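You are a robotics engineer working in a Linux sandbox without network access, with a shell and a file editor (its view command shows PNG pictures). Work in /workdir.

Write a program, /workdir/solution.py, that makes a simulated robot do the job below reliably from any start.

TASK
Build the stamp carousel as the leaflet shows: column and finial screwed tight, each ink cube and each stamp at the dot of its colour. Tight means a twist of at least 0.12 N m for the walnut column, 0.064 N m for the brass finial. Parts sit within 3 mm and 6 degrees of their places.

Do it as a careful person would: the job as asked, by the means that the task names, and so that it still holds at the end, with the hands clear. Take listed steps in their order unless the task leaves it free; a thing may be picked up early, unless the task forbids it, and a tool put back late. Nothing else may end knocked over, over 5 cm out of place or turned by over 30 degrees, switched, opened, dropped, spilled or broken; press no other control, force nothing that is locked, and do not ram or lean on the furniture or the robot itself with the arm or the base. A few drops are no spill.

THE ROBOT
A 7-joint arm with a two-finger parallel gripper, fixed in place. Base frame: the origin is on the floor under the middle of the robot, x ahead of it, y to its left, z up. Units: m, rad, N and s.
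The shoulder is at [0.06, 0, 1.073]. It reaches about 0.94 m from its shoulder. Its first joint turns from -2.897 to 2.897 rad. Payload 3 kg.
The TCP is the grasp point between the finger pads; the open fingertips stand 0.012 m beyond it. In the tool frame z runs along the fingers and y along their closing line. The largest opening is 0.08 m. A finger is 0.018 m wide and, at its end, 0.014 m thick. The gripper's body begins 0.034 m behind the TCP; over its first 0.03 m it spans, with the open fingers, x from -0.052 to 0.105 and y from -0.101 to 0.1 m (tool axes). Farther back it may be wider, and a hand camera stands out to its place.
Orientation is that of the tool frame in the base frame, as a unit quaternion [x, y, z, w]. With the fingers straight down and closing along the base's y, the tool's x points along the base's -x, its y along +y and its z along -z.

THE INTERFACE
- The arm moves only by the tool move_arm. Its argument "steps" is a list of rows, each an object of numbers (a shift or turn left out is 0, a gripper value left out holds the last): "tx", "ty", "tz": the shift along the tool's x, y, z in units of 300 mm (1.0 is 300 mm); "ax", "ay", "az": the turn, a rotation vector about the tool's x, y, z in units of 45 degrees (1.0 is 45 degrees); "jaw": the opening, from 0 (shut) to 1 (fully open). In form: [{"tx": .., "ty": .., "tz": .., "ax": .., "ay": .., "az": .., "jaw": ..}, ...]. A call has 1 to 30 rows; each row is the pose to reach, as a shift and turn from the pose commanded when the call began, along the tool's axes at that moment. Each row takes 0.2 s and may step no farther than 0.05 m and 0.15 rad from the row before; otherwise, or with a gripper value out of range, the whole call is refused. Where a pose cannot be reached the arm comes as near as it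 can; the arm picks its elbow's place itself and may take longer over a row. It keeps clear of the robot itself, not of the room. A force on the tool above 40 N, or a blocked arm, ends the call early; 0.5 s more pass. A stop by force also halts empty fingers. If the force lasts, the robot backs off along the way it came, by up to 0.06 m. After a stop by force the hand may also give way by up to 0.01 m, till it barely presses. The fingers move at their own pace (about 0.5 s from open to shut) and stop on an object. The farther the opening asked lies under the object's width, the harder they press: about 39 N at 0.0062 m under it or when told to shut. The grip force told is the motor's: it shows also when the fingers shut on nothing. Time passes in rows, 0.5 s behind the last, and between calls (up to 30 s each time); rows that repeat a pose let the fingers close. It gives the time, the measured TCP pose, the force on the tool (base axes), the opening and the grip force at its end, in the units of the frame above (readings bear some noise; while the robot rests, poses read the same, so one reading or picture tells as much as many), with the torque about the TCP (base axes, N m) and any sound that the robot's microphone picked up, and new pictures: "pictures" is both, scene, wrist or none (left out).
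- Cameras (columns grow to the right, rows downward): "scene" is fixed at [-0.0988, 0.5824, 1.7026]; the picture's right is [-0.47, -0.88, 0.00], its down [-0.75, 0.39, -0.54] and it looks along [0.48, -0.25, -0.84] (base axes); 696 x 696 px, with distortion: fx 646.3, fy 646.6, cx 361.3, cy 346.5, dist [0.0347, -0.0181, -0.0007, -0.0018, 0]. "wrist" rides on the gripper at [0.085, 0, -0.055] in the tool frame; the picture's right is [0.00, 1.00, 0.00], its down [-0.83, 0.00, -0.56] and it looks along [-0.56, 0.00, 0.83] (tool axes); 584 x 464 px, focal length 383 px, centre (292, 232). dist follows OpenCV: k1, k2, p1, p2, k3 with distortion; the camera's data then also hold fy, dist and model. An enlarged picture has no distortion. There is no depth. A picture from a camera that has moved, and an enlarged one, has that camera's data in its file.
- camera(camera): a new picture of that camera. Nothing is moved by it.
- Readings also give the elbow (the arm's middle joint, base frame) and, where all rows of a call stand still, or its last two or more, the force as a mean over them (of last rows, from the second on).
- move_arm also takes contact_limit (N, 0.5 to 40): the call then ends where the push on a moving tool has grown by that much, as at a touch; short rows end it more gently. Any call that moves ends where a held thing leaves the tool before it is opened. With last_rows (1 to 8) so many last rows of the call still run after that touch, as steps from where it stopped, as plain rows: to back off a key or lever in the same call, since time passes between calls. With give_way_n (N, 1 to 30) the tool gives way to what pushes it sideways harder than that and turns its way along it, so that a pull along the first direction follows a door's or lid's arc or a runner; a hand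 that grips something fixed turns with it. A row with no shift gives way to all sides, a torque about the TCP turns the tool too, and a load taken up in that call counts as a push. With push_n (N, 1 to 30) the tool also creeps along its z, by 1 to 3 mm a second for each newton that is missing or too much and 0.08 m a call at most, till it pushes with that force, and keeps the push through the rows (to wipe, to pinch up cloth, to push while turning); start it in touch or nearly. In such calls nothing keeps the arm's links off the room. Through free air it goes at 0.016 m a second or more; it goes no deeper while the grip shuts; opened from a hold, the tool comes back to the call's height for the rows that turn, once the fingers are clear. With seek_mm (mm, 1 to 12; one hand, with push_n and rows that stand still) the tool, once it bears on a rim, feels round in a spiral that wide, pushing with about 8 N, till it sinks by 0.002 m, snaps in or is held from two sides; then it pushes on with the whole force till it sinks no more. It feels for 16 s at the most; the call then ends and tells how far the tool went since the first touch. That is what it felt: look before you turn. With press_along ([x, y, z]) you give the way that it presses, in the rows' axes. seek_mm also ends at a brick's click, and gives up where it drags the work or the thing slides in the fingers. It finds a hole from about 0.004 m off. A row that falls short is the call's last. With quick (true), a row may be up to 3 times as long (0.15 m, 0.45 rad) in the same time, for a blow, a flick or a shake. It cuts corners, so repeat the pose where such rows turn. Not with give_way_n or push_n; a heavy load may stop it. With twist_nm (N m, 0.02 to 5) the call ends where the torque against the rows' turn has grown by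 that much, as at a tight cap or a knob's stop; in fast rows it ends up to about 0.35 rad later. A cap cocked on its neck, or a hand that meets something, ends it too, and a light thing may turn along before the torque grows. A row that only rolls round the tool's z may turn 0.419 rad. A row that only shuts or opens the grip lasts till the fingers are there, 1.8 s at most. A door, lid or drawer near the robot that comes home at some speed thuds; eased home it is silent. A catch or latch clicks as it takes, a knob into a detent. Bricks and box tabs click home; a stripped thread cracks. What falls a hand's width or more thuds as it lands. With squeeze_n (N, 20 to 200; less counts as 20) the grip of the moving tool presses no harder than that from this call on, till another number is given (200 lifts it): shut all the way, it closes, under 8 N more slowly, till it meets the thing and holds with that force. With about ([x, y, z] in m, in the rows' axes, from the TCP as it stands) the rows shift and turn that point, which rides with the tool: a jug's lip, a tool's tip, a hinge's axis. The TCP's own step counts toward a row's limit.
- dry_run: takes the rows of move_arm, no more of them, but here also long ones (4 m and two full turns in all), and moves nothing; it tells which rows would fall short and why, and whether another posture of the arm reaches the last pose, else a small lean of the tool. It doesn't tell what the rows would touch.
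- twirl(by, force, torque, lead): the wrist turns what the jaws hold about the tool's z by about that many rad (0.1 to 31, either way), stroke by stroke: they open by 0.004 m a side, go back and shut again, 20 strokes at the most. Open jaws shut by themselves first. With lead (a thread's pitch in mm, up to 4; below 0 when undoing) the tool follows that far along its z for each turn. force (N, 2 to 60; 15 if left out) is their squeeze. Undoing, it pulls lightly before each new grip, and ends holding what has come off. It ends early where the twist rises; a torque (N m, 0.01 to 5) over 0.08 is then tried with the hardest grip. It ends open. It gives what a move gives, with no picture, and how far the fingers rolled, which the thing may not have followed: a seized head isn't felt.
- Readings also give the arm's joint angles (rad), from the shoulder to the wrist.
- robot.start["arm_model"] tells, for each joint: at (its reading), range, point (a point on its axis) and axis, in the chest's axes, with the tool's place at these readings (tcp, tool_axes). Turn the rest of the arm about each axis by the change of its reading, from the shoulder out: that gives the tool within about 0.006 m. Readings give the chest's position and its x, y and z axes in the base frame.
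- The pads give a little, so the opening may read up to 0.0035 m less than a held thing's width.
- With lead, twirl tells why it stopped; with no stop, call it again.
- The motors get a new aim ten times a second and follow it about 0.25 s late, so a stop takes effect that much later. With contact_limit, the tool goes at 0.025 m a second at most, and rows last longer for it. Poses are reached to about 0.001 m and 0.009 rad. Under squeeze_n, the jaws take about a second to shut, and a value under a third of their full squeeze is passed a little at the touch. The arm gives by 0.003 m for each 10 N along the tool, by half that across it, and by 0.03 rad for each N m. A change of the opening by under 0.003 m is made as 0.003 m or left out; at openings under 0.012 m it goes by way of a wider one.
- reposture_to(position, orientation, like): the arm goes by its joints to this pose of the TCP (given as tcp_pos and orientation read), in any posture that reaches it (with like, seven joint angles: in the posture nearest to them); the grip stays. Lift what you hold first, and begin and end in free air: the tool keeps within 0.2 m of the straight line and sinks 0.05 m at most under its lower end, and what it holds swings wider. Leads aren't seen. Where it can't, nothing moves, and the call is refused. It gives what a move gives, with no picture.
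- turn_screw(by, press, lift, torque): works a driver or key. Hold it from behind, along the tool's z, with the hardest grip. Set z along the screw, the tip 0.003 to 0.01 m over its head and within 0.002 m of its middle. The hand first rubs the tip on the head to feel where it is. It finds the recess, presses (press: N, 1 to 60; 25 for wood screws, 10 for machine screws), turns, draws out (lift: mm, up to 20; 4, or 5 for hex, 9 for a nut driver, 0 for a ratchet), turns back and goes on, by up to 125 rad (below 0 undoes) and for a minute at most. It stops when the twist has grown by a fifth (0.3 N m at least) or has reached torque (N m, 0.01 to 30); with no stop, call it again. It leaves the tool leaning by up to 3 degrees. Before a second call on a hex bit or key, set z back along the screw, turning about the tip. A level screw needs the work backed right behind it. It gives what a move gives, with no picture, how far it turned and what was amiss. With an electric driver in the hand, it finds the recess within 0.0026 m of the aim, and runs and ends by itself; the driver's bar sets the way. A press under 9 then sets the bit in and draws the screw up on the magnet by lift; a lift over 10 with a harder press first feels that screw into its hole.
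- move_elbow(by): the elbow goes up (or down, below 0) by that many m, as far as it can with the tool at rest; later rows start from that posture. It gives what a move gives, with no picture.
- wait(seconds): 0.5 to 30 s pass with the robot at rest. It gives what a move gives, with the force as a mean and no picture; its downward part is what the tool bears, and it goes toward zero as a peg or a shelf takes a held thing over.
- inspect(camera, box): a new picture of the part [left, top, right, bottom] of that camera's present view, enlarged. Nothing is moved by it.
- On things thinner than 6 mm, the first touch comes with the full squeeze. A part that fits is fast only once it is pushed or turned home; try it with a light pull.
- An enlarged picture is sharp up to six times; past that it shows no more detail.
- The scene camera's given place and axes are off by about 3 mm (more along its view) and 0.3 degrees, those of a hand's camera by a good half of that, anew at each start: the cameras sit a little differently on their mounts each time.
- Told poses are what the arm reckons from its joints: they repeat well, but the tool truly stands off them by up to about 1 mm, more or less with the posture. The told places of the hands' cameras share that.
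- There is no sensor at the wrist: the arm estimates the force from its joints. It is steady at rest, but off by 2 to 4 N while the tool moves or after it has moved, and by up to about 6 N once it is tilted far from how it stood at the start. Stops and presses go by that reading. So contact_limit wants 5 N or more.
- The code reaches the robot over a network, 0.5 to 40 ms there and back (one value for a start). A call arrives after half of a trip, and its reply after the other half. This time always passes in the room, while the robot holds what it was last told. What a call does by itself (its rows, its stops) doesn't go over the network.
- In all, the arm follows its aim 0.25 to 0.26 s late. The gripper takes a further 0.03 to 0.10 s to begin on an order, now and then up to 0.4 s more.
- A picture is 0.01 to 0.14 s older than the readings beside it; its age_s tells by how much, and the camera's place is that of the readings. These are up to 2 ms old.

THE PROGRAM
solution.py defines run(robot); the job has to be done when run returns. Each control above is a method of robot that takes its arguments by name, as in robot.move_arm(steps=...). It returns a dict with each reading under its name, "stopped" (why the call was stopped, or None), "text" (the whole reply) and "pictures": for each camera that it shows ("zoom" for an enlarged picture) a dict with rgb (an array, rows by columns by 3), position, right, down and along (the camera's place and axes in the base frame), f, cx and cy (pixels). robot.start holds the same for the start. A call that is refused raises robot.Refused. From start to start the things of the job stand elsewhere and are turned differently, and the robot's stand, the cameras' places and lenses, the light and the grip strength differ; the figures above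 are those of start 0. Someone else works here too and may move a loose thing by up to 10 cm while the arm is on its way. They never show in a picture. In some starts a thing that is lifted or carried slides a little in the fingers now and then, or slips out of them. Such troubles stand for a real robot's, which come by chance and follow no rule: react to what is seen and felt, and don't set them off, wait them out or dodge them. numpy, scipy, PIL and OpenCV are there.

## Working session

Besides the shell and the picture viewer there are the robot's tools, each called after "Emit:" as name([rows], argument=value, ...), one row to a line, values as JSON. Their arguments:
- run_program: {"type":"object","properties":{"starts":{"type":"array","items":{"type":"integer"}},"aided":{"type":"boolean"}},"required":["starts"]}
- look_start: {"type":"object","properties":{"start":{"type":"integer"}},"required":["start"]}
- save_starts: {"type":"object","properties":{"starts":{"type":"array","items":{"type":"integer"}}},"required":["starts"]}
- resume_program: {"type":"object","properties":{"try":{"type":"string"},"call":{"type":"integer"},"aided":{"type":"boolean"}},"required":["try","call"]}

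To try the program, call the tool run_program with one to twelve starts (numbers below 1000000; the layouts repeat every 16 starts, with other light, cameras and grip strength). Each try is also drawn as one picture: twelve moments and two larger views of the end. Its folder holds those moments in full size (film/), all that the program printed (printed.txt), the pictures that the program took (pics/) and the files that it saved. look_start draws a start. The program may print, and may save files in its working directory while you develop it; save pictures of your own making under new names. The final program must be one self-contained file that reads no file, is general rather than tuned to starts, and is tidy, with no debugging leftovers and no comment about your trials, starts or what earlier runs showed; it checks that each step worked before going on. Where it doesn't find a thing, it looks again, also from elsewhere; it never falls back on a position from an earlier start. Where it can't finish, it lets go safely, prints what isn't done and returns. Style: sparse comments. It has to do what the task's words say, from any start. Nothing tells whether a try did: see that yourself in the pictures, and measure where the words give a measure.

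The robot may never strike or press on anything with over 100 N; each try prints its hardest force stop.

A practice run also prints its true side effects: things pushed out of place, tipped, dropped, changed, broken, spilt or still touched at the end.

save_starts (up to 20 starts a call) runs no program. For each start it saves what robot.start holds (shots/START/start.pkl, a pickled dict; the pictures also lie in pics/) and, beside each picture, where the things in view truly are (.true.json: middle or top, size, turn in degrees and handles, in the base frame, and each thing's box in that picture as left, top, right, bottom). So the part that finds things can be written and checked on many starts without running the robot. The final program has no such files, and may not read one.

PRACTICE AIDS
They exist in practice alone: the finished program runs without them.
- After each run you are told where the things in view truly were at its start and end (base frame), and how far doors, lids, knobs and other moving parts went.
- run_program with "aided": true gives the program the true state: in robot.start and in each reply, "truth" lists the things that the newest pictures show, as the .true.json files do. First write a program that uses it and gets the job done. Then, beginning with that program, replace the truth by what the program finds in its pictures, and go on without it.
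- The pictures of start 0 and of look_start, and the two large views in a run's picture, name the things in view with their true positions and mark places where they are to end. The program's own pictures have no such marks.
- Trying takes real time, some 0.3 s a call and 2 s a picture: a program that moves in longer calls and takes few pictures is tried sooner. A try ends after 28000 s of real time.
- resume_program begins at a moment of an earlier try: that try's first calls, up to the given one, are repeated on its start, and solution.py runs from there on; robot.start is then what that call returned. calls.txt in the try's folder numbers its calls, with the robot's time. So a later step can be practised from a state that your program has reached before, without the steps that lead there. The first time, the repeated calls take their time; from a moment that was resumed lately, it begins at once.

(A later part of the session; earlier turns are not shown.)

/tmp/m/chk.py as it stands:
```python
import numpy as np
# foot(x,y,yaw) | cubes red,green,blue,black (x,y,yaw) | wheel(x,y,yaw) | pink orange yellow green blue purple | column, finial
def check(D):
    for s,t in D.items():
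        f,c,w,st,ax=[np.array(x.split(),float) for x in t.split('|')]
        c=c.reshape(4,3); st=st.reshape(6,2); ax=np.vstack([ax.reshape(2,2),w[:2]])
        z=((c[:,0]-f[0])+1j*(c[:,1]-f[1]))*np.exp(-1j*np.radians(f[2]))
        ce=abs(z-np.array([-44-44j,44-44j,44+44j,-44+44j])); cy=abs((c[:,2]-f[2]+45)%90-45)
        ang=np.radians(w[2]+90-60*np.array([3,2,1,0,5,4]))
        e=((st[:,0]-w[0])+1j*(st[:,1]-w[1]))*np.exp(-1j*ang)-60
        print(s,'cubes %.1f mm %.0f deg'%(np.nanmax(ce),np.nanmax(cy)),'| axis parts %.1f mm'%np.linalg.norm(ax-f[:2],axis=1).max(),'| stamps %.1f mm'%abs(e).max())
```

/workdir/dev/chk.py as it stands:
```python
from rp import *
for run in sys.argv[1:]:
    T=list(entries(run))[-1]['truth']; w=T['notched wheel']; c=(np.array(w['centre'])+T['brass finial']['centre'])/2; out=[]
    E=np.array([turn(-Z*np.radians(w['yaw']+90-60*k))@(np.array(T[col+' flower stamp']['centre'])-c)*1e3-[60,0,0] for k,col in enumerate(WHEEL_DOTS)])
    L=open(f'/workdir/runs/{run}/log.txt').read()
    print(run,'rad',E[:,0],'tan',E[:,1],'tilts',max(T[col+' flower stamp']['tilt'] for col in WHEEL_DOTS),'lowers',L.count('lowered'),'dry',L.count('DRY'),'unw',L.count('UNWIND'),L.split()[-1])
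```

Emit:
run_program(starts=[80000,81009,82018,83027,84036,85045,86054,87063])

```text
start 80000: the program ran to its end; ended at 1406 s after 840 calls; force stops 0; side effects: none; picture: runs/045_start80000/film.png
truly, at the start (base frame, m): carousel foot middle [0.454, 0.251, 0.764], turned -87.0 degrees; red ink cube middle [0.389, 0.44, 0.759], turned -37.0 degrees; green ink cube middle [0.214, 0.396, 0.758], turned -93.0 degrees; blue ink cube middle [0.438, 0.49, 0.759], turned -37.0 degrees; black ink cube middle [0.3, 0.351, 0.759], turned -75.0 degrees; notched wheel middle [0.225, 0.582, 0.759], turned 100.0 degrees; pink flower stamp middle [0.776, 0.215, 0.781], turned 172.0 degrees; orange flower stamp middle [0.576, 0.09, 0.781], turned 68.0 degrees; yellow flower stamp middle [0.71, 0.105, 0.781], turned -45.0 degrees; green flower stamp middle [0.649, 0.03, 0.781], turned 90.0 degrees; blue flower stamp middle [0.713, 0.244, 0.781], turned 27.0 degrees; purple flower stamp middle [0.677, 0.166, 0.781], turned 57.0 degrees; walnut column middle [0.619, 0.288, 0.811], turned -45.0 degrees; brass finial middle [0.584, 0.2, 0.759], turned -97.0 degrees; teal craft board middle [0.474, 0.334, 0.751], turned -45.0 degrees
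truly, at the end (base frame, m): carousel foot middle [0.454, 0.251, 0.764], turned -87.0 degrees; red ink cube middle [0.408, 0.293, 0.771], turned 3.0 degrees; green ink cube middle [0.413, 0.204, 0.771], turned -87.0 degrees; blue ink cube middle [0.5, 0.209, 0.771], turned 4.0 degrees; black ink cube middle [0.495, 0.298, 0.771], turned -177.0 degrees; notched wheel middle [0.454, 0.251, 0.872], turned -97.0 degrees; pink flower stamp middle [0.395, 0.257, 0.853], turned 110.0 degrees; orange flower stamp middle [0.418, 0.202, 0.853], turned 70.0 degrees; yellow flower stamp middle [0.478, 0.196, 0.853], turned 21.0 degrees; green flower stamp middle [0.514, 0.243, 0.853], turned -150.0 degrees; blue flower stamp middle [0.491, 0.298, 0.853], turned 177.0 degrees; purple flower stamp middle [0.432, 0.305, 0.853], turned -67.0 degrees; walnut column middle [0.454, 0.251, 0.829], turned -4.0 degrees; brass finial middle [0.454, 0.251, 0.893], turned -116.0 degrees; teal craft board middle [0.474, 0.334, 0.751], turned -45.0 degrees
The carousel is built.

start 81009: the program ran to its end; ended at 1445 s after 899 calls; force stops 0; side effects: none; picture: runs/045_start81009/film.png
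truly, at the start (base frame, m): carousel foot middle [0.482, 0.342, 0.764], turned -44.0 degrees; red ink cube middle [0.388, 0.44, 0.759], turned -36.0 degrees; green ink cube middle [0.294, 0.311, 0.757], turned -170.0 degrees; blue ink cube middle [0.437, 0.49, 0.759], turned -36.0 degrees; black ink cube middle [0.336, 0.386, 0.759], turned -50.0 degrees; notched wheel middle [0.27, 0.592, 0.759], turned -25.0 degrees; pink flower stamp middle [0.769, 0.195, 0.781], turned -53.0 degrees; orange flower stamp middle [0.507, 0.017, 0.747], turned -100.0 degrees; yellow flower stamp middle [0.729, 0.103, 0.781], turned -165.0 degrees; green flower stamp middle [0.664, 0.018, 0.781], turned -2.0 degrees; blue flower stamp middle [0.684, 0.242, 0.781], turned -44.0 degrees; purple flower stamp middle [0.649, 0.175, 0.781], turned -23.0 degrees; walnut column middle [0.62, 0.291, 0.811], turned -44.0 degrees; brass finial middle [0.399, 0.202, 0.75], turned -88.0 degrees; teal craft board middle [0.475, 0.335, 0.751], turned -44.0 degrees
truly, at the end (base frame, m): carousel foot middle [0.481, 0.343, 0.764], turned -44.0 degrees; red ink cube middle [0.419, 0.341, 0.771], turned -44.0 degrees; green ink cube middle [0.481, 0.28, 0.771], turned -135.0 degrees; blue ink cube middle [0.543, 0.343, 0.771], turned -134.0 degrees; black ink cube middle [0.48, 0.405, 0.771], turned -135.0 degrees; notched wheel middle [0.481, 0.342, 0.872], turned -63.0 degrees; pink flower stamp middle [0.429, 0.316, 0.853], turned -93.0 degrees; orange flower stamp middle [0.48, 0.283, 0.853], turned 34.0 degrees; yellow flower stamp middle [0.53, 0.309, 0.853], turned -57.0 degrees; green flower stamp middle [0.534, 0.371, 0.853], turned 150.0 degrees; blue flower stamp middle [0.484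, 0.402, 0.853], turned -158.0 degrees; purple flower stamp middle [0.43, 0.374, 0.853], turned -108.0 degrees; walnut column middle [0.481, 0.343, 0.829], turned 2.0 degrees; brass finial middle [0.481, 0.343, 0.893], turned -11.0 degrees; teal craft board middle [0.475, 0.335, 0.751], turned -44.0 degrees
The carousel is built.

start 82018: the program ran to its end; ended at 1454 s after 878 calls; force stops 0; side effects: none; picture: runs/045_start82018/film.png
truly, at the start (base frame, m): carousel foot middle [0.276, 0.546, 0.764], turned 0.0 degrees; red ink cube middle [0.141, 0.551, 0.759], turned 8.0 degrees; green ink cube middle [0.133, 0.407, 0.759], turned -38.0 degrees; blue ink cube middle [0.141, 0.621, 0.759], turned 8.0 degrees; black ink cube middle [0.141, 0.476, 0.759], turned -6.0 degrees; notched wheel middle [-0.087, 0.59, 0.759], turned -90.0 degrees; pink flower stamp middle [0.586, 0.611, 0.781], turned 0.0 degrees; orange flower stamp middle [0.508, 0.436, 0.781], turned -21.0 degrees; yellow flower stamp middle [0.591, 0.531, 0.781], turned 0.0 degrees; green flower stamp middle [0.636, 0.455, 0.781], turned 155.0 degrees; blue flower stamp middle [0.491, 0.636, 0.781], turned -89.0 degrees; purple flower stamp middle [0.521, 0.562, 0.781], turned 136.0 degrees; walnut column middle [0.411, 0.606, 0.811], turned 0.0 degrees; brass finial middle [0.412, 0.424, 0.759], turned 97.0 degrees; teal craft board middle [0.276, 0.536, 0.751], turned 0.0 degrees
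truly, at the end (base frame, m): carousel foot middle [0.276, 0.544, 0.764], turned -1.0 degrees; red ink cube middle [0.232, 0.501, 0.771], turned 0.0 degrees; green ink cube middle [0.319, 0.5, 0.771], turned -90.0 degrees; blue ink cube middle [0.319, 0.588, 0.771], turned -90.0 degrees; black ink cube middle [0.232, 0.588, 0.771], turned 0.0 degrees; notched wheel middle [0.276, 0.544, 0.872], turned 6.0 degrees; pink flower stamp middle [0.281, 0.485, 0.853], turned 6.0 degrees; orange flower stamp middle [0.33, 0.519, 0.853], turned 39.0 degrees; yellow flower stamp middle [0.325, 0.579, 0.853], turned 118.0 degrees; green flower stamp middle [0.27, 0.604, 0.853], turned -25.0 degrees; blue flower stamp middle [0.221, 0.568, 0.853], turned 139.0 degrees; purple flower stamp middle [0.229, 0.509, 0.853], turned 84.0 degrees; walnut column middle [0.276, 0.544, 0.829], turned 47.0 degrees; brass finial middle [0.276, 0.544, 0.893], turned 115.0 degrees; teal craft board middle [0.276, 0.536, 0.751], turned 0.0 degrees
The carousel is built.

start 83027: the program ran to its end; ended at 1379 s after 832 calls; force stops 0; side effects: none; picture: runs/045_start83027/film.png
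truly, at the start (base frame, m): carousel foot middle [0.134, 0.617, 0.764], turned 0.0 degrees; red ink cube middle [-0.001, 0.622, 0.759], turned 8.0 degrees; blue ink cube middle [-0.001, 0.692, 0.759], turned 8.0 degrees; black ink cube middle [-0.002, 0.515, 0.759], turned 82.0 degrees; notched wheel middle [-0.208, 0.632, 0.759], turned 68.0 degrees; pink flower stamp middle [0.433, 0.675, 0.781], turned 79.0 degrees; orange flower stamp middle [0.349, 0.474, 0.781], turned 111.0 degrees; yellow flower stamp middle [0.449, 0.602, 0.781], turned 0.0 degrees; green flower stamp middle [0.576, 0.486, 0.754], turned 89.0 degrees; blue flower stamp middle [0.335, 0.706, 0.781], turned -121.0 degrees; purple flower stamp middle [0.354, 0.607, 0.781], turned 0.0 degrees; walnut column middle [0.269, 0.677, 0.811], turned 0.0 degrees; brass finial middle [0.234, 0.511, 0.759], turned -90.0 degrees
truly, at the end (base frame, m): carousel foot middle [0.134, 0.617, 0.764], turned 0.0 degrees; red ink cube middle [0.09, 0.572, 0.771], turned 0.0 degrees; green ink cube middle [0.179, 0.572, 0.771], turned 180.0 degrees; blue ink cube middle [0.178, 0.661, 0.771], turned -90.0 degrees; black ink cube middle [0.09, 0.661, 0.771], turned 0.0 degrees; notched wheel middle [0.134, 0.617, 0.872], turned -3.0 degrees; pink flower stamp middle [0.131, 0.557, 0.853], turned 54.0 degrees; orange flower stamp middle [0.185, 0.585, 0.853], turned 154.0 degrees; yellow flower stamp middle [0.188, 0.645, 0.853], turned 103.0 degrees; green flower stamp middle [0.137, 0.677, 0.853], turned 41.0 degrees; blue flower stamp middle [0.084, 0.65, 0.853], turned 122.0 degrees; purple flower stamp middle [0.081, 0.59, 0.853], turned -75.0 degrees; walnut column middle [0.134, 0.617, 0.829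], turned 48.0 degrees; brass finial middle [0.134, 0.617, 0.893], turned -41.0 degrees; teal craft board middle [0.134, 0.607, 0.751], turned 0.0 degrees
Mishap: the green stamp slipped out of the fingers
The carousel is built.

start 84036: the program ran to its end; ended at 1353 s after 815 calls; force stops 0; side effects: none; picture: runs/045_start84036/film.png
truly, at the start (base frame, m): carousel foot middle [0.24, 0.511, 0.764], turned 0.0 degrees; red ink cube middle [0.105, 0.516, 0.759], turned 8.0 degrees; green ink cube middle [0.047, 0.396, 0.759], turned 95.0 degrees; blue ink cube middle [0.105, 0.586, 0.759], turned 8.0 degrees; black ink cube middle [0.115, 0.383, 0.759], turned -141.0 degrees; notched wheel middle [-0.11, 0.586, 0.759], turned -136.0 degrees; pink flower stamp middle [0.55, 0.576, 0.781], turned 0.0 degrees; orange flower stamp middle [0.461, 0.414, 0.781], turned -45.0 degrees; yellow flower stamp middle [0.573, 0.457, 0.781], turned -33.0 degrees; green flower stamp middle [0.542, 0.311, 0.753], turned 152.0 degrees; blue flower stamp middle [0.437, 0.605, 0.781], turned 42.0 degrees; purple flower stamp middle [0.443, 0.497, 0.781], turned 125.0 degrees; walnut column middle [0.375, 0.571, 0.811], turned 0.0 degrees; brass finial middle [0.39, 0.385, 0.759], turned -83.0 degrees
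truly, at the end (base frame, m): carousel foot middle [0.241, 0.511, 0.764], turned 0.0 degrees; red ink cube middle [0.197, 0.467, 0.771], turned -1.0 degrees; green ink cube middle [0.285, 0.468, 0.771], turned 90.0 degrees; blue ink cube middle [0.284, 0.555, 0.771], turned -91.0 degrees; black ink cube middle [0.196, 0.555, 0.771], turned 179.0 degrees; notched wheel middle [0.241, 0.512, 0.872], turned -35.0 degrees; pink flower stamp middle [0.206, 0.464, 0.853], turned -39.0 degrees; orange flower stamp middle [0.265, 0.457, 0.853], turned -19.0 degrees; yellow flower stamp middle [0.301, 0.505, 0.853], turned 55.0 degrees; green flower stamp middle [0.275, 0.561, 0.853], turned -75.0 degrees; blue flower stamp middle [0.217, 0.566, 0.853], turned -171.0 degrees; purple flower stamp middle [0.182, 0.518, 0.853], turned 27.0 degrees; walnut column middle [0.241, 0.511, 0.829], turned 49.0 degrees; brass finial middle [0.241, 0.511, 0.893], turned -1.0 degrees; teal craft board middle [0.24, 0.501, 0.751], turned 0.0 degrees
The carousel is built.

start 85045: the program ran to its end; ended at 1432 s after 883 calls; force stops 0; side effects: none; picture: runs/045_start85045/film.png
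truly, at the start (base frame, m): carousel foot middle [0.311, 0.581, 0.764], turned 0.0 degrees; red ink cube middle [0.176, 0.586, 0.759], turned 8.0 degrees; green ink cube middle [0.132, 0.429, 0.757], turned -173.0 degrees; blue ink cube middle [0.164, 0.702, 0.759], turned 179.0 degrees; black ink cube middle [0.148, 0.527, 0.759], turned 149.0 degrees; notched wheel middle [-0.046, 0.548, 0.759], turned -35.0 degrees; pink flower stamp middle [0.621, 0.646, 0.781], turned 0.0 degrees; orange flower stamp middle [0.538, 0.456, 0.781], turned -172.0 degrees; yellow flower stamp middle [0.652, 0.585, 0.781], turned 64.0 degrees; green flower stamp middle [0.619, 0.461, 0.781], turned -73.0 degrees; blue flower stamp middle [0.554, 0.687, 0.781], turned -8.0 degrees; purple flower stamp middle [0.556, 0.561, 0.781], turned -56.0 degrees; walnut column middle [0.446, 0.641, 0.811], turned 0.0 degrees; brass finial middle [0.477, 0.535, 0.759], turned -87.0 degrees; teal craft board middle [0.311, 0.571, 0.751], turned 0.0 degrees
truly, at the end (base frame, m): carousel foot middle [0.311, 0.581, 0.764], turned 0.0 degrees; red ink cube middle [0.267, 0.537, 0.771], turned 0.0 degrees; green ink cube middle [0.356, 0.537, 0.771], turned 180.0 degrees; blue ink cube middle [0.356, 0.625, 0.771], turned 89.0 degrees; black ink cube middle [0.268, 0.625, 0.771], turned -180.0 degrees; notched wheel middle [0.312, 0.581, 0.872], turned -9.0 degrees; pink flower stamp middle [0.302, 0.522, 0.853], turned 6.0 degrees; orange flower stamp middle [0.359, 0.544, 0.853], turned -119.0 degrees; yellow flower stamp middle [0.367, 0.602, 0.853], turned -169.0 degrees; green flower stamp middle [0.32, 0.641, 0.853], turned 77.0 degrees; blue flower stamp middle [0.265, 0.619,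 0.853], turned -132.0 degrees; purple flower stamp middle [0.255, 0.559, 0.853], turned -125.0 degrees; walnut column middle [0.311, 0.581, 0.829], turned 45.0 degrees; brass finial middle [0.311, 0.581, 0.893], turned -84.0 degrees; teal craft board middle [0.311, 0.571, 0.751], turned 0.0 degrees
The carousel is built.

start 86054: the program ran to its end; ended at 1279 s after 758 calls; force stops 0; side effects: none; picture: runs/045_start86054/film.png
truly, at the start (base frame, m): carousel foot middle [0.276, 0.617, 0.764], turned 0.0 degrees; red ink cube middle [0.141, 0.622, 0.759], turned 8.0 degrees; green ink cube middle [0.017, 0.519, 0.759], turned -109.0 degrees; blue ink cube middle [0.137, 0.725, 0.759], turned -130.0 degrees; black ink cube middle [0.161, 0.482, 0.759], turned 27.0 degrees; notched wheel middle [-0.023, 0.653, 0.759], turned 52.0 degrees; pink flower stamp middle [0.576, 0.721, 0.781], turned 135.0 degrees; orange flower stamp middle [0.487, 0.482, 0.781], turned 147.0 degrees; yellow flower stamp middle [0.591, 0.602, 0.781], turned 0.0 degrees; green flower stamp middle [0.571, 0.493, 0.781], turned 65.0 degrees; blue flower stamp middle [0.507, 0.733, 0.781], turned -61.0 degrees; purple flower stamp middle [0.484, 0.556, 0.781], turned 23.0 degrees; walnut column middle [0.411, 0.677, 0.811], turned 0.0 degrees; brass finial middle [0.411, 0.557, 0.759], turned 0.0 degrees; teal craft board middle [0.276, 0.607, 0.751], turned 0.0 degrees
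truly, at the end (base frame, m): carousel foot middle [0.276, 0.616, 0.764], turned 0.0 degrees; red ink cube middle [0.232, 0.573, 0.771], turned 0.0 degrees; green ink cube middle [0.32, 0.573, 0.771], turned -180.0 degrees; blue ink cube middle [0.321, 0.66, 0.771], turned 90.0 degrees; black ink cube middle [0.232, 0.661, 0.771], turned -1.0 degrees; notched wheel middle [0.276, 0.617, 0.872], turned -9.0 degrees; pink flower stamp middle [0.267, 0.559, 0.853], turned 65.0 degrees; orange flower stamp middle [0.324, 0.58, 0.853], turned -162.0 degrees; yellow flower stamp middle [0.332, 0.639, 0.853], turned 113.0 degrees; green flower stamp middle [0.284, 0.675, 0.853], turned -123.0 degrees; blue flower stamp middle [0.229, 0.653, 0.853], turned -168.0 degrees; purple flower stamp middle [0.22, 0.596, 0.853], turned -46.0 degrees; walnut column middle [0.276, 0.616, 0.829], turned 50.0 degrees; brass finial middle [0.276, 0.616, 0.893], turned 7.0 degrees; teal craft board middle [0.276, 0.607, 0.751], turned 0.0 degrees
The carousel is built.

start 87063: the program ran to its end; ended at 1259 s after 749 calls; force stops 0; side effects: none; picture: runs/045_start87063/film.png
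truly, at the start (base frame, m): carousel foot middle [0.134, 0.617, 0.764], turned 0.0 degrees; red ink cube middle [-0.033, 0.537, 0.759], turned -51.0 degrees; green ink cube middle [-0.115, 0.456, 0.756], turned -129.0 degrees; blue ink cube middle [-0.001, 0.692, 0.759], turned 8.0 degrees; black ink cube middle [-0.004, 0.472, 0.759], turned -86.0 degrees; notched wheel middle [-0.18, 0.587, 0.759], turned -144.0 degrees; pink flower stamp middle [0.442, 0.704, 0.781], turned -30.0 degrees; orange flower stamp middle [0.366, 0.508, 0.781], turned 38.0 degrees; yellow flower stamp middle [0.47, 0.584, 0.781], turned 172.0 degrees; green flower stamp middle [0.467, 0.503, 0.781], turned 36.0 degrees; blue flower stamp middle [0.371, 0.71, 0.781], turned -6.0 degrees; purple flower stamp middle [0.373, 0.588, 0.781], turned 26.0 degrees; walnut column middle [0.269, 0.677, 0.811], turned 0.0 degrees; brass finial middle [0.231, 0.484, 0.759], turned -173.0 degrees
truly, at the end (base frame, m): carousel foot middle [0.135, 0.617, 0.764], turned 0.0 degrees; red ink cube middle [0.091, 0.573, 0.771], turned -90.0 degrees; green ink cube middle [0.178, 0.572, 0.771], turned 90.0 degrees; blue ink cube middle [0.179, 0.66, 0.771], turned -90.0 degrees; black ink cube middle [0.091, 0.661, 0.771], turned -180.0 degrees; notched wheel middle [0.135, 0.617, 0.872], turned -40.0 degrees; pink flower stamp middle [0.096, 0.573, 0.853], turned -85.0 degrees; orange flower stamp middle [0.155, 0.561, 0.853], turned 41.0 degrees; yellow flower stamp middle [0.195, 0.608, 0.853], turned -120.0 degrees; green flower stamp middle [0.173, 0.662, 0.853], turned 177.0 degrees; blue flower stamp middle [0.115, 0.674, 0.853], turned 159.0 degrees; purple flower stamp middle [0.075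, 0.627, 0.853], turned -87.0 degrees; walnut column middle [0.135, 0.617, 0.829], turned 46.0 degrees; brass finial middle [0.135, 0.617, 0.893], turned -128.0 degrees; teal craft board middle [0.134, 0.607, 0.751], turned 0.0 degrees
The carousel is built.
```

```bash
cd /workdir; md5sum solution.py dev/final_v4.py; cd /tmp/m; cat > b.py <<'E'
from chk import check
check({
80000:"454 251 -87|408 293 3 413 204 -87 500 209 4 495 298 -177|454 251 -97|395 257 418 202 478 196 514 243 491 298 432 305|454 251 454 251",
81009:"481 343 -44|419 341 -44 481 280 -135 543 343 -134 480 405 -135|481 342 -63|429 316 480 283 530 309 534 371 484 402 430 374|481 343 481 343",
82018:"276 544 -1|232 501 0 319 500 -90 319 588 -90 232 588 0|276 544 6|281 485 330 519 325 579 270 604 221 568 229 509|276 544 276 544",
83027:"134 617 0|90 572 0 179 572 180 178 661 -90 90 661 0|134 617 -3|131 557 185 585 188 645 137 677 84 650 81 590|134 617 134 617",
84036:"241 511 0|197 467 -1 285 468 90 284 555 -91 196 555 179|241 512 -35|206 464 265 457 301 505 275 561 217 566 182 518|241 511 241 511",
85045:"311 581 0|267 537 0 356 537 180 356 625 89 268 625 -180|312 581 -9|302 522 359 544 367 602 320 641 265 619 255 559|311 581 311 581",
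86054:"276 616 0|232 573 0 320 573 -180 321 660 90 232 661 -1|276 617 -9|267 559 324 580 332 639 284 675 229 653 220 596|276 616 276 616",
87063:"135 617 0|91 573 -90 178 572 90 179 660 -90 91 661 -180|135 617 -40|96 573 155 561 195 608 173 662 115 674 75 627|135 617 135 617"})
E
python3 b.py
```

```text
7ea72ef8aa8dd61f919db43470b500ed  solution.py
7ea72ef8aa8dd61f919db43470b500ed  dev/final_v4.py
80000 cubes 1.0 mm 1 deg | axis parts 0.0 mm | stamps 1.9 mm
81009 cubes 1.3 mm 1 deg | axis parts 1.0 mm | stamps 2.3 mm
82018 cubes 1.9 mm 1 deg | axis parts 0.0 mm | stamps 1.6 mm
83027 cubes 1.4 mm 0 deg | axis parts 0.0 mm | stamps 1.0 mm
84036 cubes 1.0 mm 1 deg | axis parts 1.0 mm | stamps 1.8 mm
85045 cubes 1.0 mm 1 deg | axis parts 1.0 mm | stamps 1.6 mm
86054 cubes 1.0 mm 1 deg | axis parts 1.0 mm | stamps 1.9 mm
87063 cubes 1.4 mm 0 deg | axis parts 0.0 mm | stamps 2.0 mm
```

Emit:
run_program(starts=[88072,89081,90090,91099,92108,93117,94126,95135])

```text
start 88072: the program ran to its end; ended at 1360 s after 806 calls; force stops 0; side effects: none; picture: runs/046_start88072/film.png
truly, at the start (base frame, m): carousel foot middle [0.24, 0.581, 0.764], turned 0.0 degrees; red ink cube middle [0.105, 0.586, 0.759], turned 8.0 degrees; green ink cube middle [0.039, 0.42, 0.755], turned 59.0 degrees; blue ink cube middle [0.105, 0.656, 0.759], turned 8.0 degrees; black ink cube middle [0.105, 0.511, 0.759], turned -6.0 degrees; notched wheel middle [-0.112, 0.606, 0.759], turned 60.0 degrees; pink flower stamp middle [0.55, 0.646, 0.781], turned 0.0 degrees; orange flower stamp middle [0.455, 0.491, 0.781], turned 0.0 degrees; yellow flower stamp middle [0.518, 0.59, 0.781], turned -107.0 degrees; green flower stamp middle [0.527, 0.45,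 0.781], turned -33.0 degrees; blue flower stamp middle [0.487, 0.678, 0.781], turned -30.0 degrees; purple flower stamp middle [0.448, 0.595, 0.781], turned -143.0 degrees; walnut column middle [0.375, 0.641, 0.811], turned 0.0 degrees; brass finial middle [0.397, 0.537, 0.759], turned -62.0 degrees
truly, at the end (base frame, m): carousel foot middle [0.24, 0.581, 0.764], turned 0.0 degrees; red ink cube middle [0.197, 0.537, 0.771], turned 1.0 degrees; green ink cube middle [0.284, 0.537, 0.771], turned 90.0 degrees; blue ink cube middle [0.284, 0.625, 0.771], turned -90.0 degrees; black ink cube middle [0.196, 0.625, 0.771], turned 0.0 degrees; notched wheel middle [0.24, 0.582, 0.872], turned -3.0 degrees; pink flower stamp middle [0.237, 0.523, 0.853], turned -3.0 degrees; orange flower stamp middle [0.291, 0.548, 0.853], turned 57.0 degrees; yellow flower stamp middle [0.295, 0.609, 0.853], turned 9.0 degrees; green flower stamp middle [0.244, 0.642, 0.853], turned 124.0 degrees; blue flower stamp middle [0.19, 0.614, 0.853], turned -148.0 degrees; purple flower stamp middle [0.186, 0.555, 0.853], turned 127.0 degrees; walnut column middle [0.24, 0.581, 0.829], turned 51.0 degrees; brass finial middle [0.24, 0.581, 0.893], turned -83.0 degrees; teal craft board middle [0.24, 0.571, 0.751], turned 0.0 degrees
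The carousel is built.

start 89081: the program ran to its end; ended at 1381 s after 799 calls; force stops 0; side effects: none; picture: runs/046_start89081/film.png
truly, at the start (base frame, m): carousel foot middle [0.17, 0.511, 0.764], turned 0.0 degrees; red ink cube middle [0.035, 0.516, 0.759], turned 8.0 degrees; green ink cube middle [-0.011, 0.389, 0.759], turned 113.0 degrees; blue ink cube middle [0.022, 0.63, 0.759], turned 54.0 degrees; black ink cube middle [0.011, 0.458, 0.759], turned 166.0 degrees; notched wheel middle [-0.162, 0.473, 0.759], turned 56.0 degrees; pink flower stamp middle [0.48, 0.576, 0.781], turned 0.0 degrees; orange flower stamp middle [0.368, 0.384, 0.781], turned 38.0 degrees; yellow flower stamp middle [0.503, 0.484, 0.781], turned -174.0 degrees; green flower stamp middle [0.437, 0.375, 0.781], turned 126.0 degrees; blue flower stamp middle [0.385, 0.581, 0.781], turned 0.0 degrees; purple flower stamp middle [0.39, 0.501, 0.781], turned 0.0 degrees; walnut column middle [0.305, 0.571, 0.811], turned 0.0 degrees; brass finial middle [0.305, 0.451, 0.759], turned 0.0 degrees; teal craft board middle [0.17, 0.501, 0.751], turned 0.0 degrees
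truly, at the end (base frame, m): carousel foot middle [0.17, 0.51, 0.764], turned 0.0 degrees; red ink cube middle [0.126, 0.466, 0.771], turned 0.0 degrees; green ink cube middle [0.214, 0.466, 0.771], turned 90.0 degrees; blue ink cube middle [0.213, 0.554, 0.771], turned -90.0 degrees; black ink cube middle [0.126, 0.554, 0.771], turned 180.0 degrees; notched wheel middle [0.17, 0.51, 0.872], turned -19.0 degrees; pink flower stamp middle [0.151, 0.453, 0.853], turned -20.0 degrees; orange flower stamp middle [0.21, 0.466, 0.853], turned 86.0 degrees; yellow flower stamp middle [0.23, 0.52, 0.853], turned -70.0 degrees; green flower stamp middle [0.19, 0.567, 0.853], turned -71.0 degrees; blue flower stamp middle [0.132, 0.556, 0.853], turned -118.0 degrees; purple flower stamp middle [0.112, 0.5, 0.853], turned -83.0 degrees; walnut column middle [0.17, 0.51, 0.829], turned 57.0 degrees; brass finial middle [0.17, 0.51, 0.893], turned -2.0 degrees; teal craft board middle [0.17, 0.501, 0.751], turned 0.0 degrees
The carousel is built.

start 90090: the program ran to its end; ended at 1473 s after 898 calls; force stops 0; side effects: none; picture: runs/046_start90090/film.png
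truly, at the start (base frame, m): carousel foot middle [0.276, 0.546, 0.764], turned 0.0 degrees; red ink cube middle [0.141, 0.551, 0.759], turned 8.0 degrees; green ink cube middle [0.155, 0.383, 0.755], turned 120.0 degrees; blue ink cube middle [0.141, 0.621, 0.759], turned 8.0 degrees; black ink cube middle [0.127, 0.462, 0.759], turned 30.0 degrees; notched wheel middle [-0.073, 0.542, 0.759], turned -56.0 degrees; pink flower stamp middle [0.553, 0.67, 0.781], turned -167.0 degrees; orange flower stamp middle [0.52, 0.403, 0.781], turned -80.0 degrees; yellow flower stamp middle [0.569, 0.552, 0.781], turned 45.0 degrees; green flower stamp middle [0.639, 0.443, 0.781], turned 154.0 degrees; blue flower stamp middle [0.482, 0.648, 0.781], turned 98.0 degrees; purple flower stamp middle [0.496, 0.536, 0.781], turned 0.0 degrees; walnut column middle [0.411, 0.606, 0.811], turned 0.0 degrees; brass finial middle [0.404, 0.448, 0.759], turned -168.0 degrees; teal craft board middle [0.276, 0.536, 0.751], turned 0.0 degrees
truly, at the end (base frame, m): carousel foot middle [0.276, 0.546, 0.764], turned 0.0 degrees; red ink cube middle [0.232, 0.501, 0.771], turned 0.0 degrees; green ink cube middle [0.32, 0.501, 0.771], turned 90.0 degrees; blue ink cube middle [0.32, 0.589, 0.771], turned -89.0 degrees; black ink cube middle [0.232, 0.589, 0.771], turned 0.0 degrees; notched wheel middle [0.276, 0.546, 0.872], turned -13.0 degrees; pink flower stamp middle [0.262, 0.487, 0.853], turned 177.0 degrees; orange flower stamp middle [0.32, 0.505, 0.853], turned -25.0 degrees; yellow flower stamp middle [0.334, 0.563, 0.853], turned 153.0 degrees; green flower stamp middle [0.289, 0.605, 0.853], turned -29.0 degrees; blue flower stamp middle [0.233, 0.587, 0.853],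 turned -18.0 degrees; purple flower stamp middle [0.218, 0.527, 0.853], turned -71.0 degrees; walnut column middle [0.276, 0.546, 0.829], turned 47.0 degrees; brass finial middle [0.276, 0.546, 0.893], turned -120.0 degrees; teal craft board middle [0.276, 0.536, 0.751], turned 0.0 degrees
The carousel is built.

start 91099: the program ran to its end; ended at 1412 s after 852 calls; force stops 0; side effects: none; picture: runs/046_start91099/film.png
truly, at the start (base frame, m): carousel foot middle [0.311, 0.581, 0.764], turned 0.0 degrees; red ink cube middle [0.16, 0.53, 0.759], turned -180.0 degrees; green ink cube middle [0.077, 0.496, 0.759], turned 150.0 degrees; blue ink cube middle [0.176, 0.656, 0.759], turned 8.0 degrees; black ink cube middle [0.192, 0.472, 0.759], turned -55.0 degrees; notched wheel middle [-0.021, 0.614, 0.759], turned 174.0 degrees; pink flower stamp middle [0.624, 0.656, 0.781], turned 54.0 degrees; orange flower stamp middle [0.526, 0.491, 0.781], turned 0.0 degrees; yellow flower stamp middle [0.595, 0.559, 0.781], turned 107.0 degrees; green flower stamp middle [0.576, 0.462, 0.781], turned 44.0 degrees; blue flower stamp middle [0.537, 0.664, 0.781], turned 87.0 degrees; purple flower stamp middle [0.509, 0.563, 0.781], turned -176.0 degrees; walnut column middle [0.446, 0.641, 0.811], turned 0.0 degrees; brass finial middle [0.414, 0.488, 0.759], turned -87.0 degrees; teal craft board middle [0.311, 0.571, 0.751], turned 0.0 degrees
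truly, at the end (base frame, m): carousel foot middle [0.311, 0.581, 0.764], turned 0.0 degrees; red ink cube middle [0.267, 0.538, 0.771], turned -180.0 degrees; green ink cube middle [0.355, 0.537, 0.771], turned 90.0 degrees; blue ink cube middle [0.355, 0.625, 0.771], turned -91.0 degrees; black ink cube middle [0.267, 0.625, 0.771], turned -90.0 degrees; notched wheel middle [0.311, 0.582, 0.872], turned 6.0 degrees; pink flower stamp middle [0.317, 0.521, 0.853], turned 86.0 degrees; orange flower stamp middle [0.365, 0.556, 0.853], turned 73.0 degrees; yellow flower stamp middle [0.359, 0.618, 0.853], turned -127.0 degrees; green flower stamp middle [0.305, 0.641, 0.853], turned -150.0 degrees; blue flower stamp middle [0.257, 0.607, 0.853], turned 17.0 degrees; purple flower stamp middle [0.263, 0.546, 0.853], turned 124.0 degrees; walnut column middle [0.311, 0.581, 0.829], turned 46.0 degrees; brass finial middle [0.311, 0.581, 0.893], turned -83.0 degrees; teal craft board middle [0.311, 0.571, 0.751], turned 0.0 degrees
Mishap: the fingers did not close on the blue cube
The carousel is built.

start 92108: the program ran to its end; ended at 1380 s after 817 calls; force stops 0; side effects: none; picture: runs/046_start92108/film.png
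truly, at the start (base frame, m): carousel foot middle [0.24, 0.581, 0.764], turned 0.0 degrees; red ink cube middle [0.105, 0.586, 0.759], turned 8.0 degrees; green ink cube middle [0.112, 0.427, 0.757], turned -35.0 degrees; blue ink cube middle [0.105, 0.656, 0.759], turned 8.0 degrees; black ink cube middle [0.088, 0.518, 0.759], turned -73.0 degrees; notched wheel middle [-0.109, 0.601, 0.759], turned -37.0 degrees; pink flower stamp middle [0.523, 0.69, 0.781], turned -105.0 degrees; orange flower stamp middle [0.455, 0.491, 0.781], turned 0.0 degrees; yellow flower stamp middle [0.527, 0.59, 0.781], turned -143.0 degrees; green flower stamp middle [0.543, 0.52, 0.781], turned -75.0 degrees; blue flower stamp middle [0.455, 0.651, 0.781], turned 0.0 degrees; purple flower stamp middle [0.46, 0.571, 0.781], turned 0.0 degrees; walnut column middle [0.375, 0.641, 0.811], turned 0.0 degrees; brass finial middle [0.381, 0.504, 0.759], turned -72.0 degrees
truly, at the end (base frame, m): carousel foot middle [0.24, 0.58, 0.764], turned 0.0 degrees; red ink cube middle [0.196, 0.537, 0.771], turned 0.0 degrees; green ink cube middle [0.284, 0.536, 0.771], turned 1.0 degrees; blue ink cube middle [0.284, 0.624, 0.771], turned -91.0 degrees; black ink cube middle [0.196, 0.625, 0.771], turned -90.0 degrees; notched wheel middle [0.241, 0.58, 0.872], turned -7.0 degrees; pink flower stamp middle [0.234, 0.52, 0.853], turned -84.0 degrees; orange flower stamp middle [0.288, 0.546, 0.853], turned 54.0 degrees; yellow flower stamp middle [0.297, 0.604, 0.853], turned -27.0 degrees; green flower stamp middle [0.249, 0.64, 0.853], turned 95.0 degrees; blue flower stamp middle [0.193, 0.617, 0.853], turned -122.0 degrees; purple flower stamp middle [0.185, 0.556, 0.853], turned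 -81.0 degrees; walnut column middle [0.24, 0.58, 0.829], turned 52.0 degrees; brass finial middle [0.24, 0.58, 0.893], turned 78.0 degrees; teal craft board middle [0.24, 0.571, 0.751], turned 0.0 degrees
The carousel is built.

start 93117: the program ran to its end; ended at 1514 s after 937 calls; force stops 0; side effects: none; picture: runs/046_start93117/film.png
truly, at the start (base frame, m): carousel foot middle [0.17, 0.581, 0.764], turned 0.0 degrees; red ink cube middle [0.035, 0.586, 0.759], turned 8.0 degrees; green ink cube middle [-0.08, 0.47, 0.759], turned -72.0 degrees; blue ink cube middle [0.035, 0.656, 0.759], turned 8.0 degrees; black ink cube middle [0.05, 0.47, 0.759], turned -22.0 degrees; notched wheel middle [-0.154, 0.581, 0.759], turned -133.0 degrees; pink flower stamp middle [0.48, 0.646, 0.781], turned 0.0 degrees; orange flower stamp middle [0.415, 0.449, 0.781], turned 26.0 degrees; yellow flower stamp middle [0.525, 0.508, 0.781], turned -44.0 degrees; green flower stamp middle [0.614, 0.454, 0.754], turned 99.0 degrees; blue flower stamp middle [0.385, 0.651, 0.781], turned 0.0 degrees; purple flower stamp middle [0.409, 0.595, 0.781], turned -161.0 degrees; walnut column middle [0.305, 0.641, 0.811], turned 0.0 degrees; brass finial middle [0.272, 0.449, 0.759], turned 14.0 degrees; teal craft board middle [0.17, 0.571, 0.751], turned 0.0 degrees
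truly, at the end (base frame, m): carousel foot middle [0.17, 0.581, 0.764], turned 0.0 degrees; red ink cube middle [0.126, 0.537, 0.771], turned 0.0 degrees; green ink cube middle [0.214, 0.537, 0.771], turned -89.0 degrees; blue ink cube middle [0.213, 0.625, 0.771], turned -90.0 degrees; black ink cube middle [0.126, 0.625, 0.771], turned -90.0 degrees; notched wheel middle [0.17, 0.582, 0.872], turned -47.0 degrees; pink flower stamp middle [0.125, 0.541, 0.853], turned -64.0 degrees; orange flower stamp middle [0.183, 0.523, 0.853], turned 43.0 degrees; yellow flower stamp middle [0.228, 0.564, 0.853], turned 29.0 degrees; green flower stamp middle [0.215, 0.623, 0.853], turned -73.0 degrees; blue flower stamp middle [0.157, 0.64, 0.853], turned 142.0 degrees; purple flower stamp middle [0.113, 0.601, 0.853], turned 76.0 degrees; walnut column middle [0.17, 0.581, 0.829], turned 43.0 degrees; brass finial middle [0.17, 0.581, 0.893], turned 71.0 degrees; teal craft board middle [0.17, 0.571, 0.751], turned 0.0 degrees
Mishap: the red cube slipped out of the fingers
Mishap: the wheel slipped out of the fingers
Mishap: the blue stamp slipped out of the fingers
The carousel is built.

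start 94126: the program ran to its end; ended at 1546 s after 936 calls; force stops 0; side effects: none; picture: runs/046_start94126/film.png
truly, at the start (base frame, m): carousel foot middle [0.134, 0.475, 0.764], turned 0.0 degrees; red ink cube middle [-0.001, 0.48, 0.759], turned 8.0 degrees; green ink cube middle [-0.056, 0.334, 0.759], turned 137.0 degrees; blue ink cube middle [-0.001, 0.55, 0.759], turned 8.0 degrees; black ink cube middle [0.023, 0.335, 0.759], turned 47.0 degrees; notched wheel middle [-0.178, 0.508, 0.759], turned -105.0 degrees; pink flower stamp middle [0.438, 0.586, 0.781], turned -159.0 degrees; orange flower stamp middle [0.349, 0.385, 0.781], turned 0.0 degrees; yellow flower stamp middle [0.449, 0.46, 0.781], turned 0.0 degrees; green flower stamp middle [0.423, 0.378, 0.781], turned 144.0 degrees; blue flower stamp middle [0.349, 0.545, 0.781], turned 0.0 degrees; purple flower stamp middle [0.354, 0.465, 0.781], turned 0.0 degrees; walnut column middle [0.269, 0.535, 0.811], turned 0.0 degrees; brass finial middle [0.251, 0.291, 0.75], turned -124.0 degrees
truly, at the end (base frame, m): carousel foot middle [0.134, 0.475, 0.764], turned 0.0 degrees; red ink cube middle [0.09, 0.432, 0.771], turned 0.0 degrees; green ink cube middle [0.179, 0.431, 0.771], turned 89.0 degrees; blue ink cube middle [0.179, 0.519, 0.771], turned -90.0 degrees; black ink cube middle [0.091, 0.519, 0.771], turned 0.0 degrees; notched wheel middle [0.134, 0.475, 0.872], turned -14.0 degrees; pink flower stamp middle [0.118, 0.417, 0.853], turned 172.0 degrees; orange flower stamp middle [0.176, 0.432, 0.853], turned 46.0 degrees; yellow flower stamp middle [0.193, 0.491, 0.853], turned 108.0 degrees; green flower stamp middle [0.149, 0.534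, 0.853], turned -50.0 degrees; blue flower stamp middle [0.091, 0.518, 0.853], turned -109.0 degrees; purple flower stamp middle [0.077, 0.458, 0.853], turned -92.0 degrees; walnut column middle [0.134, 0.475, 0.829], turned 59.0 degrees; brass finial middle [0.134, 0.475, 0.893], turned -116.0 degrees; teal craft board middle [0.134, 0.465, 0.751], turned 0.0 degrees
Mishap: the wheel slipped out of the fingers
Mishap: the wheel slipped out of the fingers
Mishap: stopped in row 2: the arm was blocked (arm near the robot's body); the commanded pose is now the measured one
The carousel is built.

start 95135: the program ran to its end; ended at 1360 s after 818 calls; force stops 0; side effects: none; picture: runs/046_start95135/film.png
truly, at the start (base frame, m): carousel foot middle [0.546, -0.064, 0.764], turned -90.0 degrees; red ink cube middle [0.482, 0.102, 0.759], turned 142.0 degrees; green ink cube middle [0.441, 0.146, 0.759], turned -96.0 degrees; blue ink cube middle [0.621, 0.071, 0.759], turned -82.0 degrees; black ink cube middle [0.408, 0.08, 0.759], turned 102.0 degrees; notched wheel middle [0.568, 0.257, 0.759], turned 91.0 degrees; pink flower stamp middle [0.62, -0.402, 0.781], turned -26.0 degrees; orange flower stamp middle [0.456, -0.279, 0.781], turned -90.0 degrees; yellow flower stamp middle [0.505, -0.346, 0.781], turned 143.0 degrees; green flower stamp middle [0.451, -0.369, 0.781], turned -90.0 degrees; blue flower stamp middle [0.661, -0.296, 0.781], turned -166.0 degrees; purple flower stamp middle [0.536, -0.284, 0.781], turned -90.0 degrees; walnut column middle [0.606, -0.199, 0.811], turned -90.0 degrees; brass finial middle [0.503, -0.234, 0.759], turned 5.0 degrees; teal craft board middle [0.536, -0.064, 0.751], turned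 -90.0 degrees
truly, at the end (base frame, m): carousel foot middle [0.545, -0.063, 0.764], turned -90.0 degrees; red ink cube middle [0.501, -0.02, 0.771], turned 91.0 degrees; green ink cube middle [0.5, -0.107, 0.771], turned -180.0 degrees; blue ink cube middle [0.589, -0.107, 0.771], turned -180.0 degrees; notched wheel middle [0.544, -0.063, 0.872], turned -75.0 degrees; pink flower stamp middle [0.487, -0.078, 0.853], turned -28.0 degrees; orange flower stamp middle [0.527, -0.121, 0.853], turned -30.0 degrees; yellow flower stamp middle [0.587, -0.106, 0.853], turned -82.0 degrees; green flower stamp middle [0.602, -0.049, 0.853], turned 85.0 degrees; blue flower stamp middle [0.561, -0.005, 0.853], turned 83.0 degrees; purple flower stamp middle [0.502, -0.022, 0.853], turned -150.0 degrees; walnut column middle [0.545, -0.063, 0.829], turned -44.0 degrees; brass finial middle [0.545, -0.063, 0.893], turned 6.0 degrees; teal craft board middle [0.536, -0.064, 0.751], turned -90.0 degrees
Mishap: the purple stamp slipped out of the fingers
The carousel is built.
```

```bash
cd /tmp/m; cat > c.py <<'E'
from chk import check
check({
88072:"240 581 0|197 537 1 284 537 90 284 625 -90 196 625 0|240 582 -3|237 523 291 548 295 609 244 642 190 614 186 555|240 581 240 581",
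89081:"170 510 0|126 466 0 214 466 90 213 554 -90 126 554 180|170 510 -19|151 453 210 466 230 520 190 567 132 556 112 500|170 510 170 510",
90090:"276 546 0|232 501 0 320 501 90 320 589 -89 232 589 0|276 546 -13|262 487 320 505 334 563 289 605 233 587 218 527|276 546 276 546",
91099:"311 581 0|267 538 -180 355 537 90 355 625 -91 267 625 -90|311 582 6|317 521 365 556 359 618 305 641 257 607 263 546|311 581 311 581",
92108:"240 580 0|196 537 0 284 536 1 284 624 -91 196 625 -90|241 580 -7|234 520 288 546 297 604 249 640 193 617 185 556|240 580 240 580",
93117:"170 581 0|126 537 0 214 537 -89 213 625 -90 126 625 -90|170 582 -47|125 541 183 523 228 564 215 623 157 640 113 601|170 581 170 581",
94126:"134 475 0|90 432 0 179 431 89 179 519 -90 91 519 0|134 475 -14|118 417 176 432 193 491 149 534 91 518 77 458|134 475 134 475",
95135:"545 -63 -90|501 -20 91 500 -107 -180 589 -107 -180 nan nan nan|544 -63 -75|487 -78 527 -121 587 -106 602 -49 561 -5 502 -22|545 -63 545 -63"})
E
python3 c.py; cd /workdir; ls runs/046_start94126 runs/046_start94126/film; ls runs/046_start94126/pics | wc -l; grep -n "reposture" runs/046_start94126/calls.txt; head -5 runs/046_start94126/calls.txt
```

```text
88072 cubes 1.0 mm 1 deg | axis parts 1.0 mm | stamps 1.6 mm
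89081 cubes 1.0 mm 0 deg | axis parts 0.0 mm | stamps 1.8 mm
90090 cubes 1.0 mm 1 deg | axis parts 0.0 mm | stamps 1.6 mm
91099 cubes 1.0 mm 1 deg | axis parts 1.0 mm | stamps 1.8 mm
92108 cubes 1.0 mm 1 deg | axis parts 1.0 mm | stamps 2.3 mm
93117 cubes 1.0 mm 1 deg | axis parts 1.0 mm | stamps 1.5 mm
94126 cubes 1.0 mm 1 deg | axis parts 0.0 mm | stamps 1.8 mm
95135 cubes 1.0 mm 1 deg | axis parts 1.0 mm | stamps 1.5 mm
runs/046_start94126:
calls.txt
film
film.png
pics
printed.txt
solution.py

runs/046_start94126/film:
00_0s.png
01_41s.png
02_95s.png
03_137s.png
04_217s.png
05_303s.png
06_537s.png
07_738s.png
08_941s.png
09_1126s.png
10_1388s.png
11_1546s.png
248
340:340 555.7 s reposture_to
378:378 606.1 s reposture_to
496:496 779.2 s reposture_to
537:537 828.7 s reposture_to
680:680 1168.9 s reposture_to
823:823 1380.0 s reposture_to
923:923 1526.6 s reposture_to
1 1.0 s move_arm
2 1.0 s inspect
3 1.1 s inspect
4 1.6 s dry_run
5 2.4 s move_arm
```

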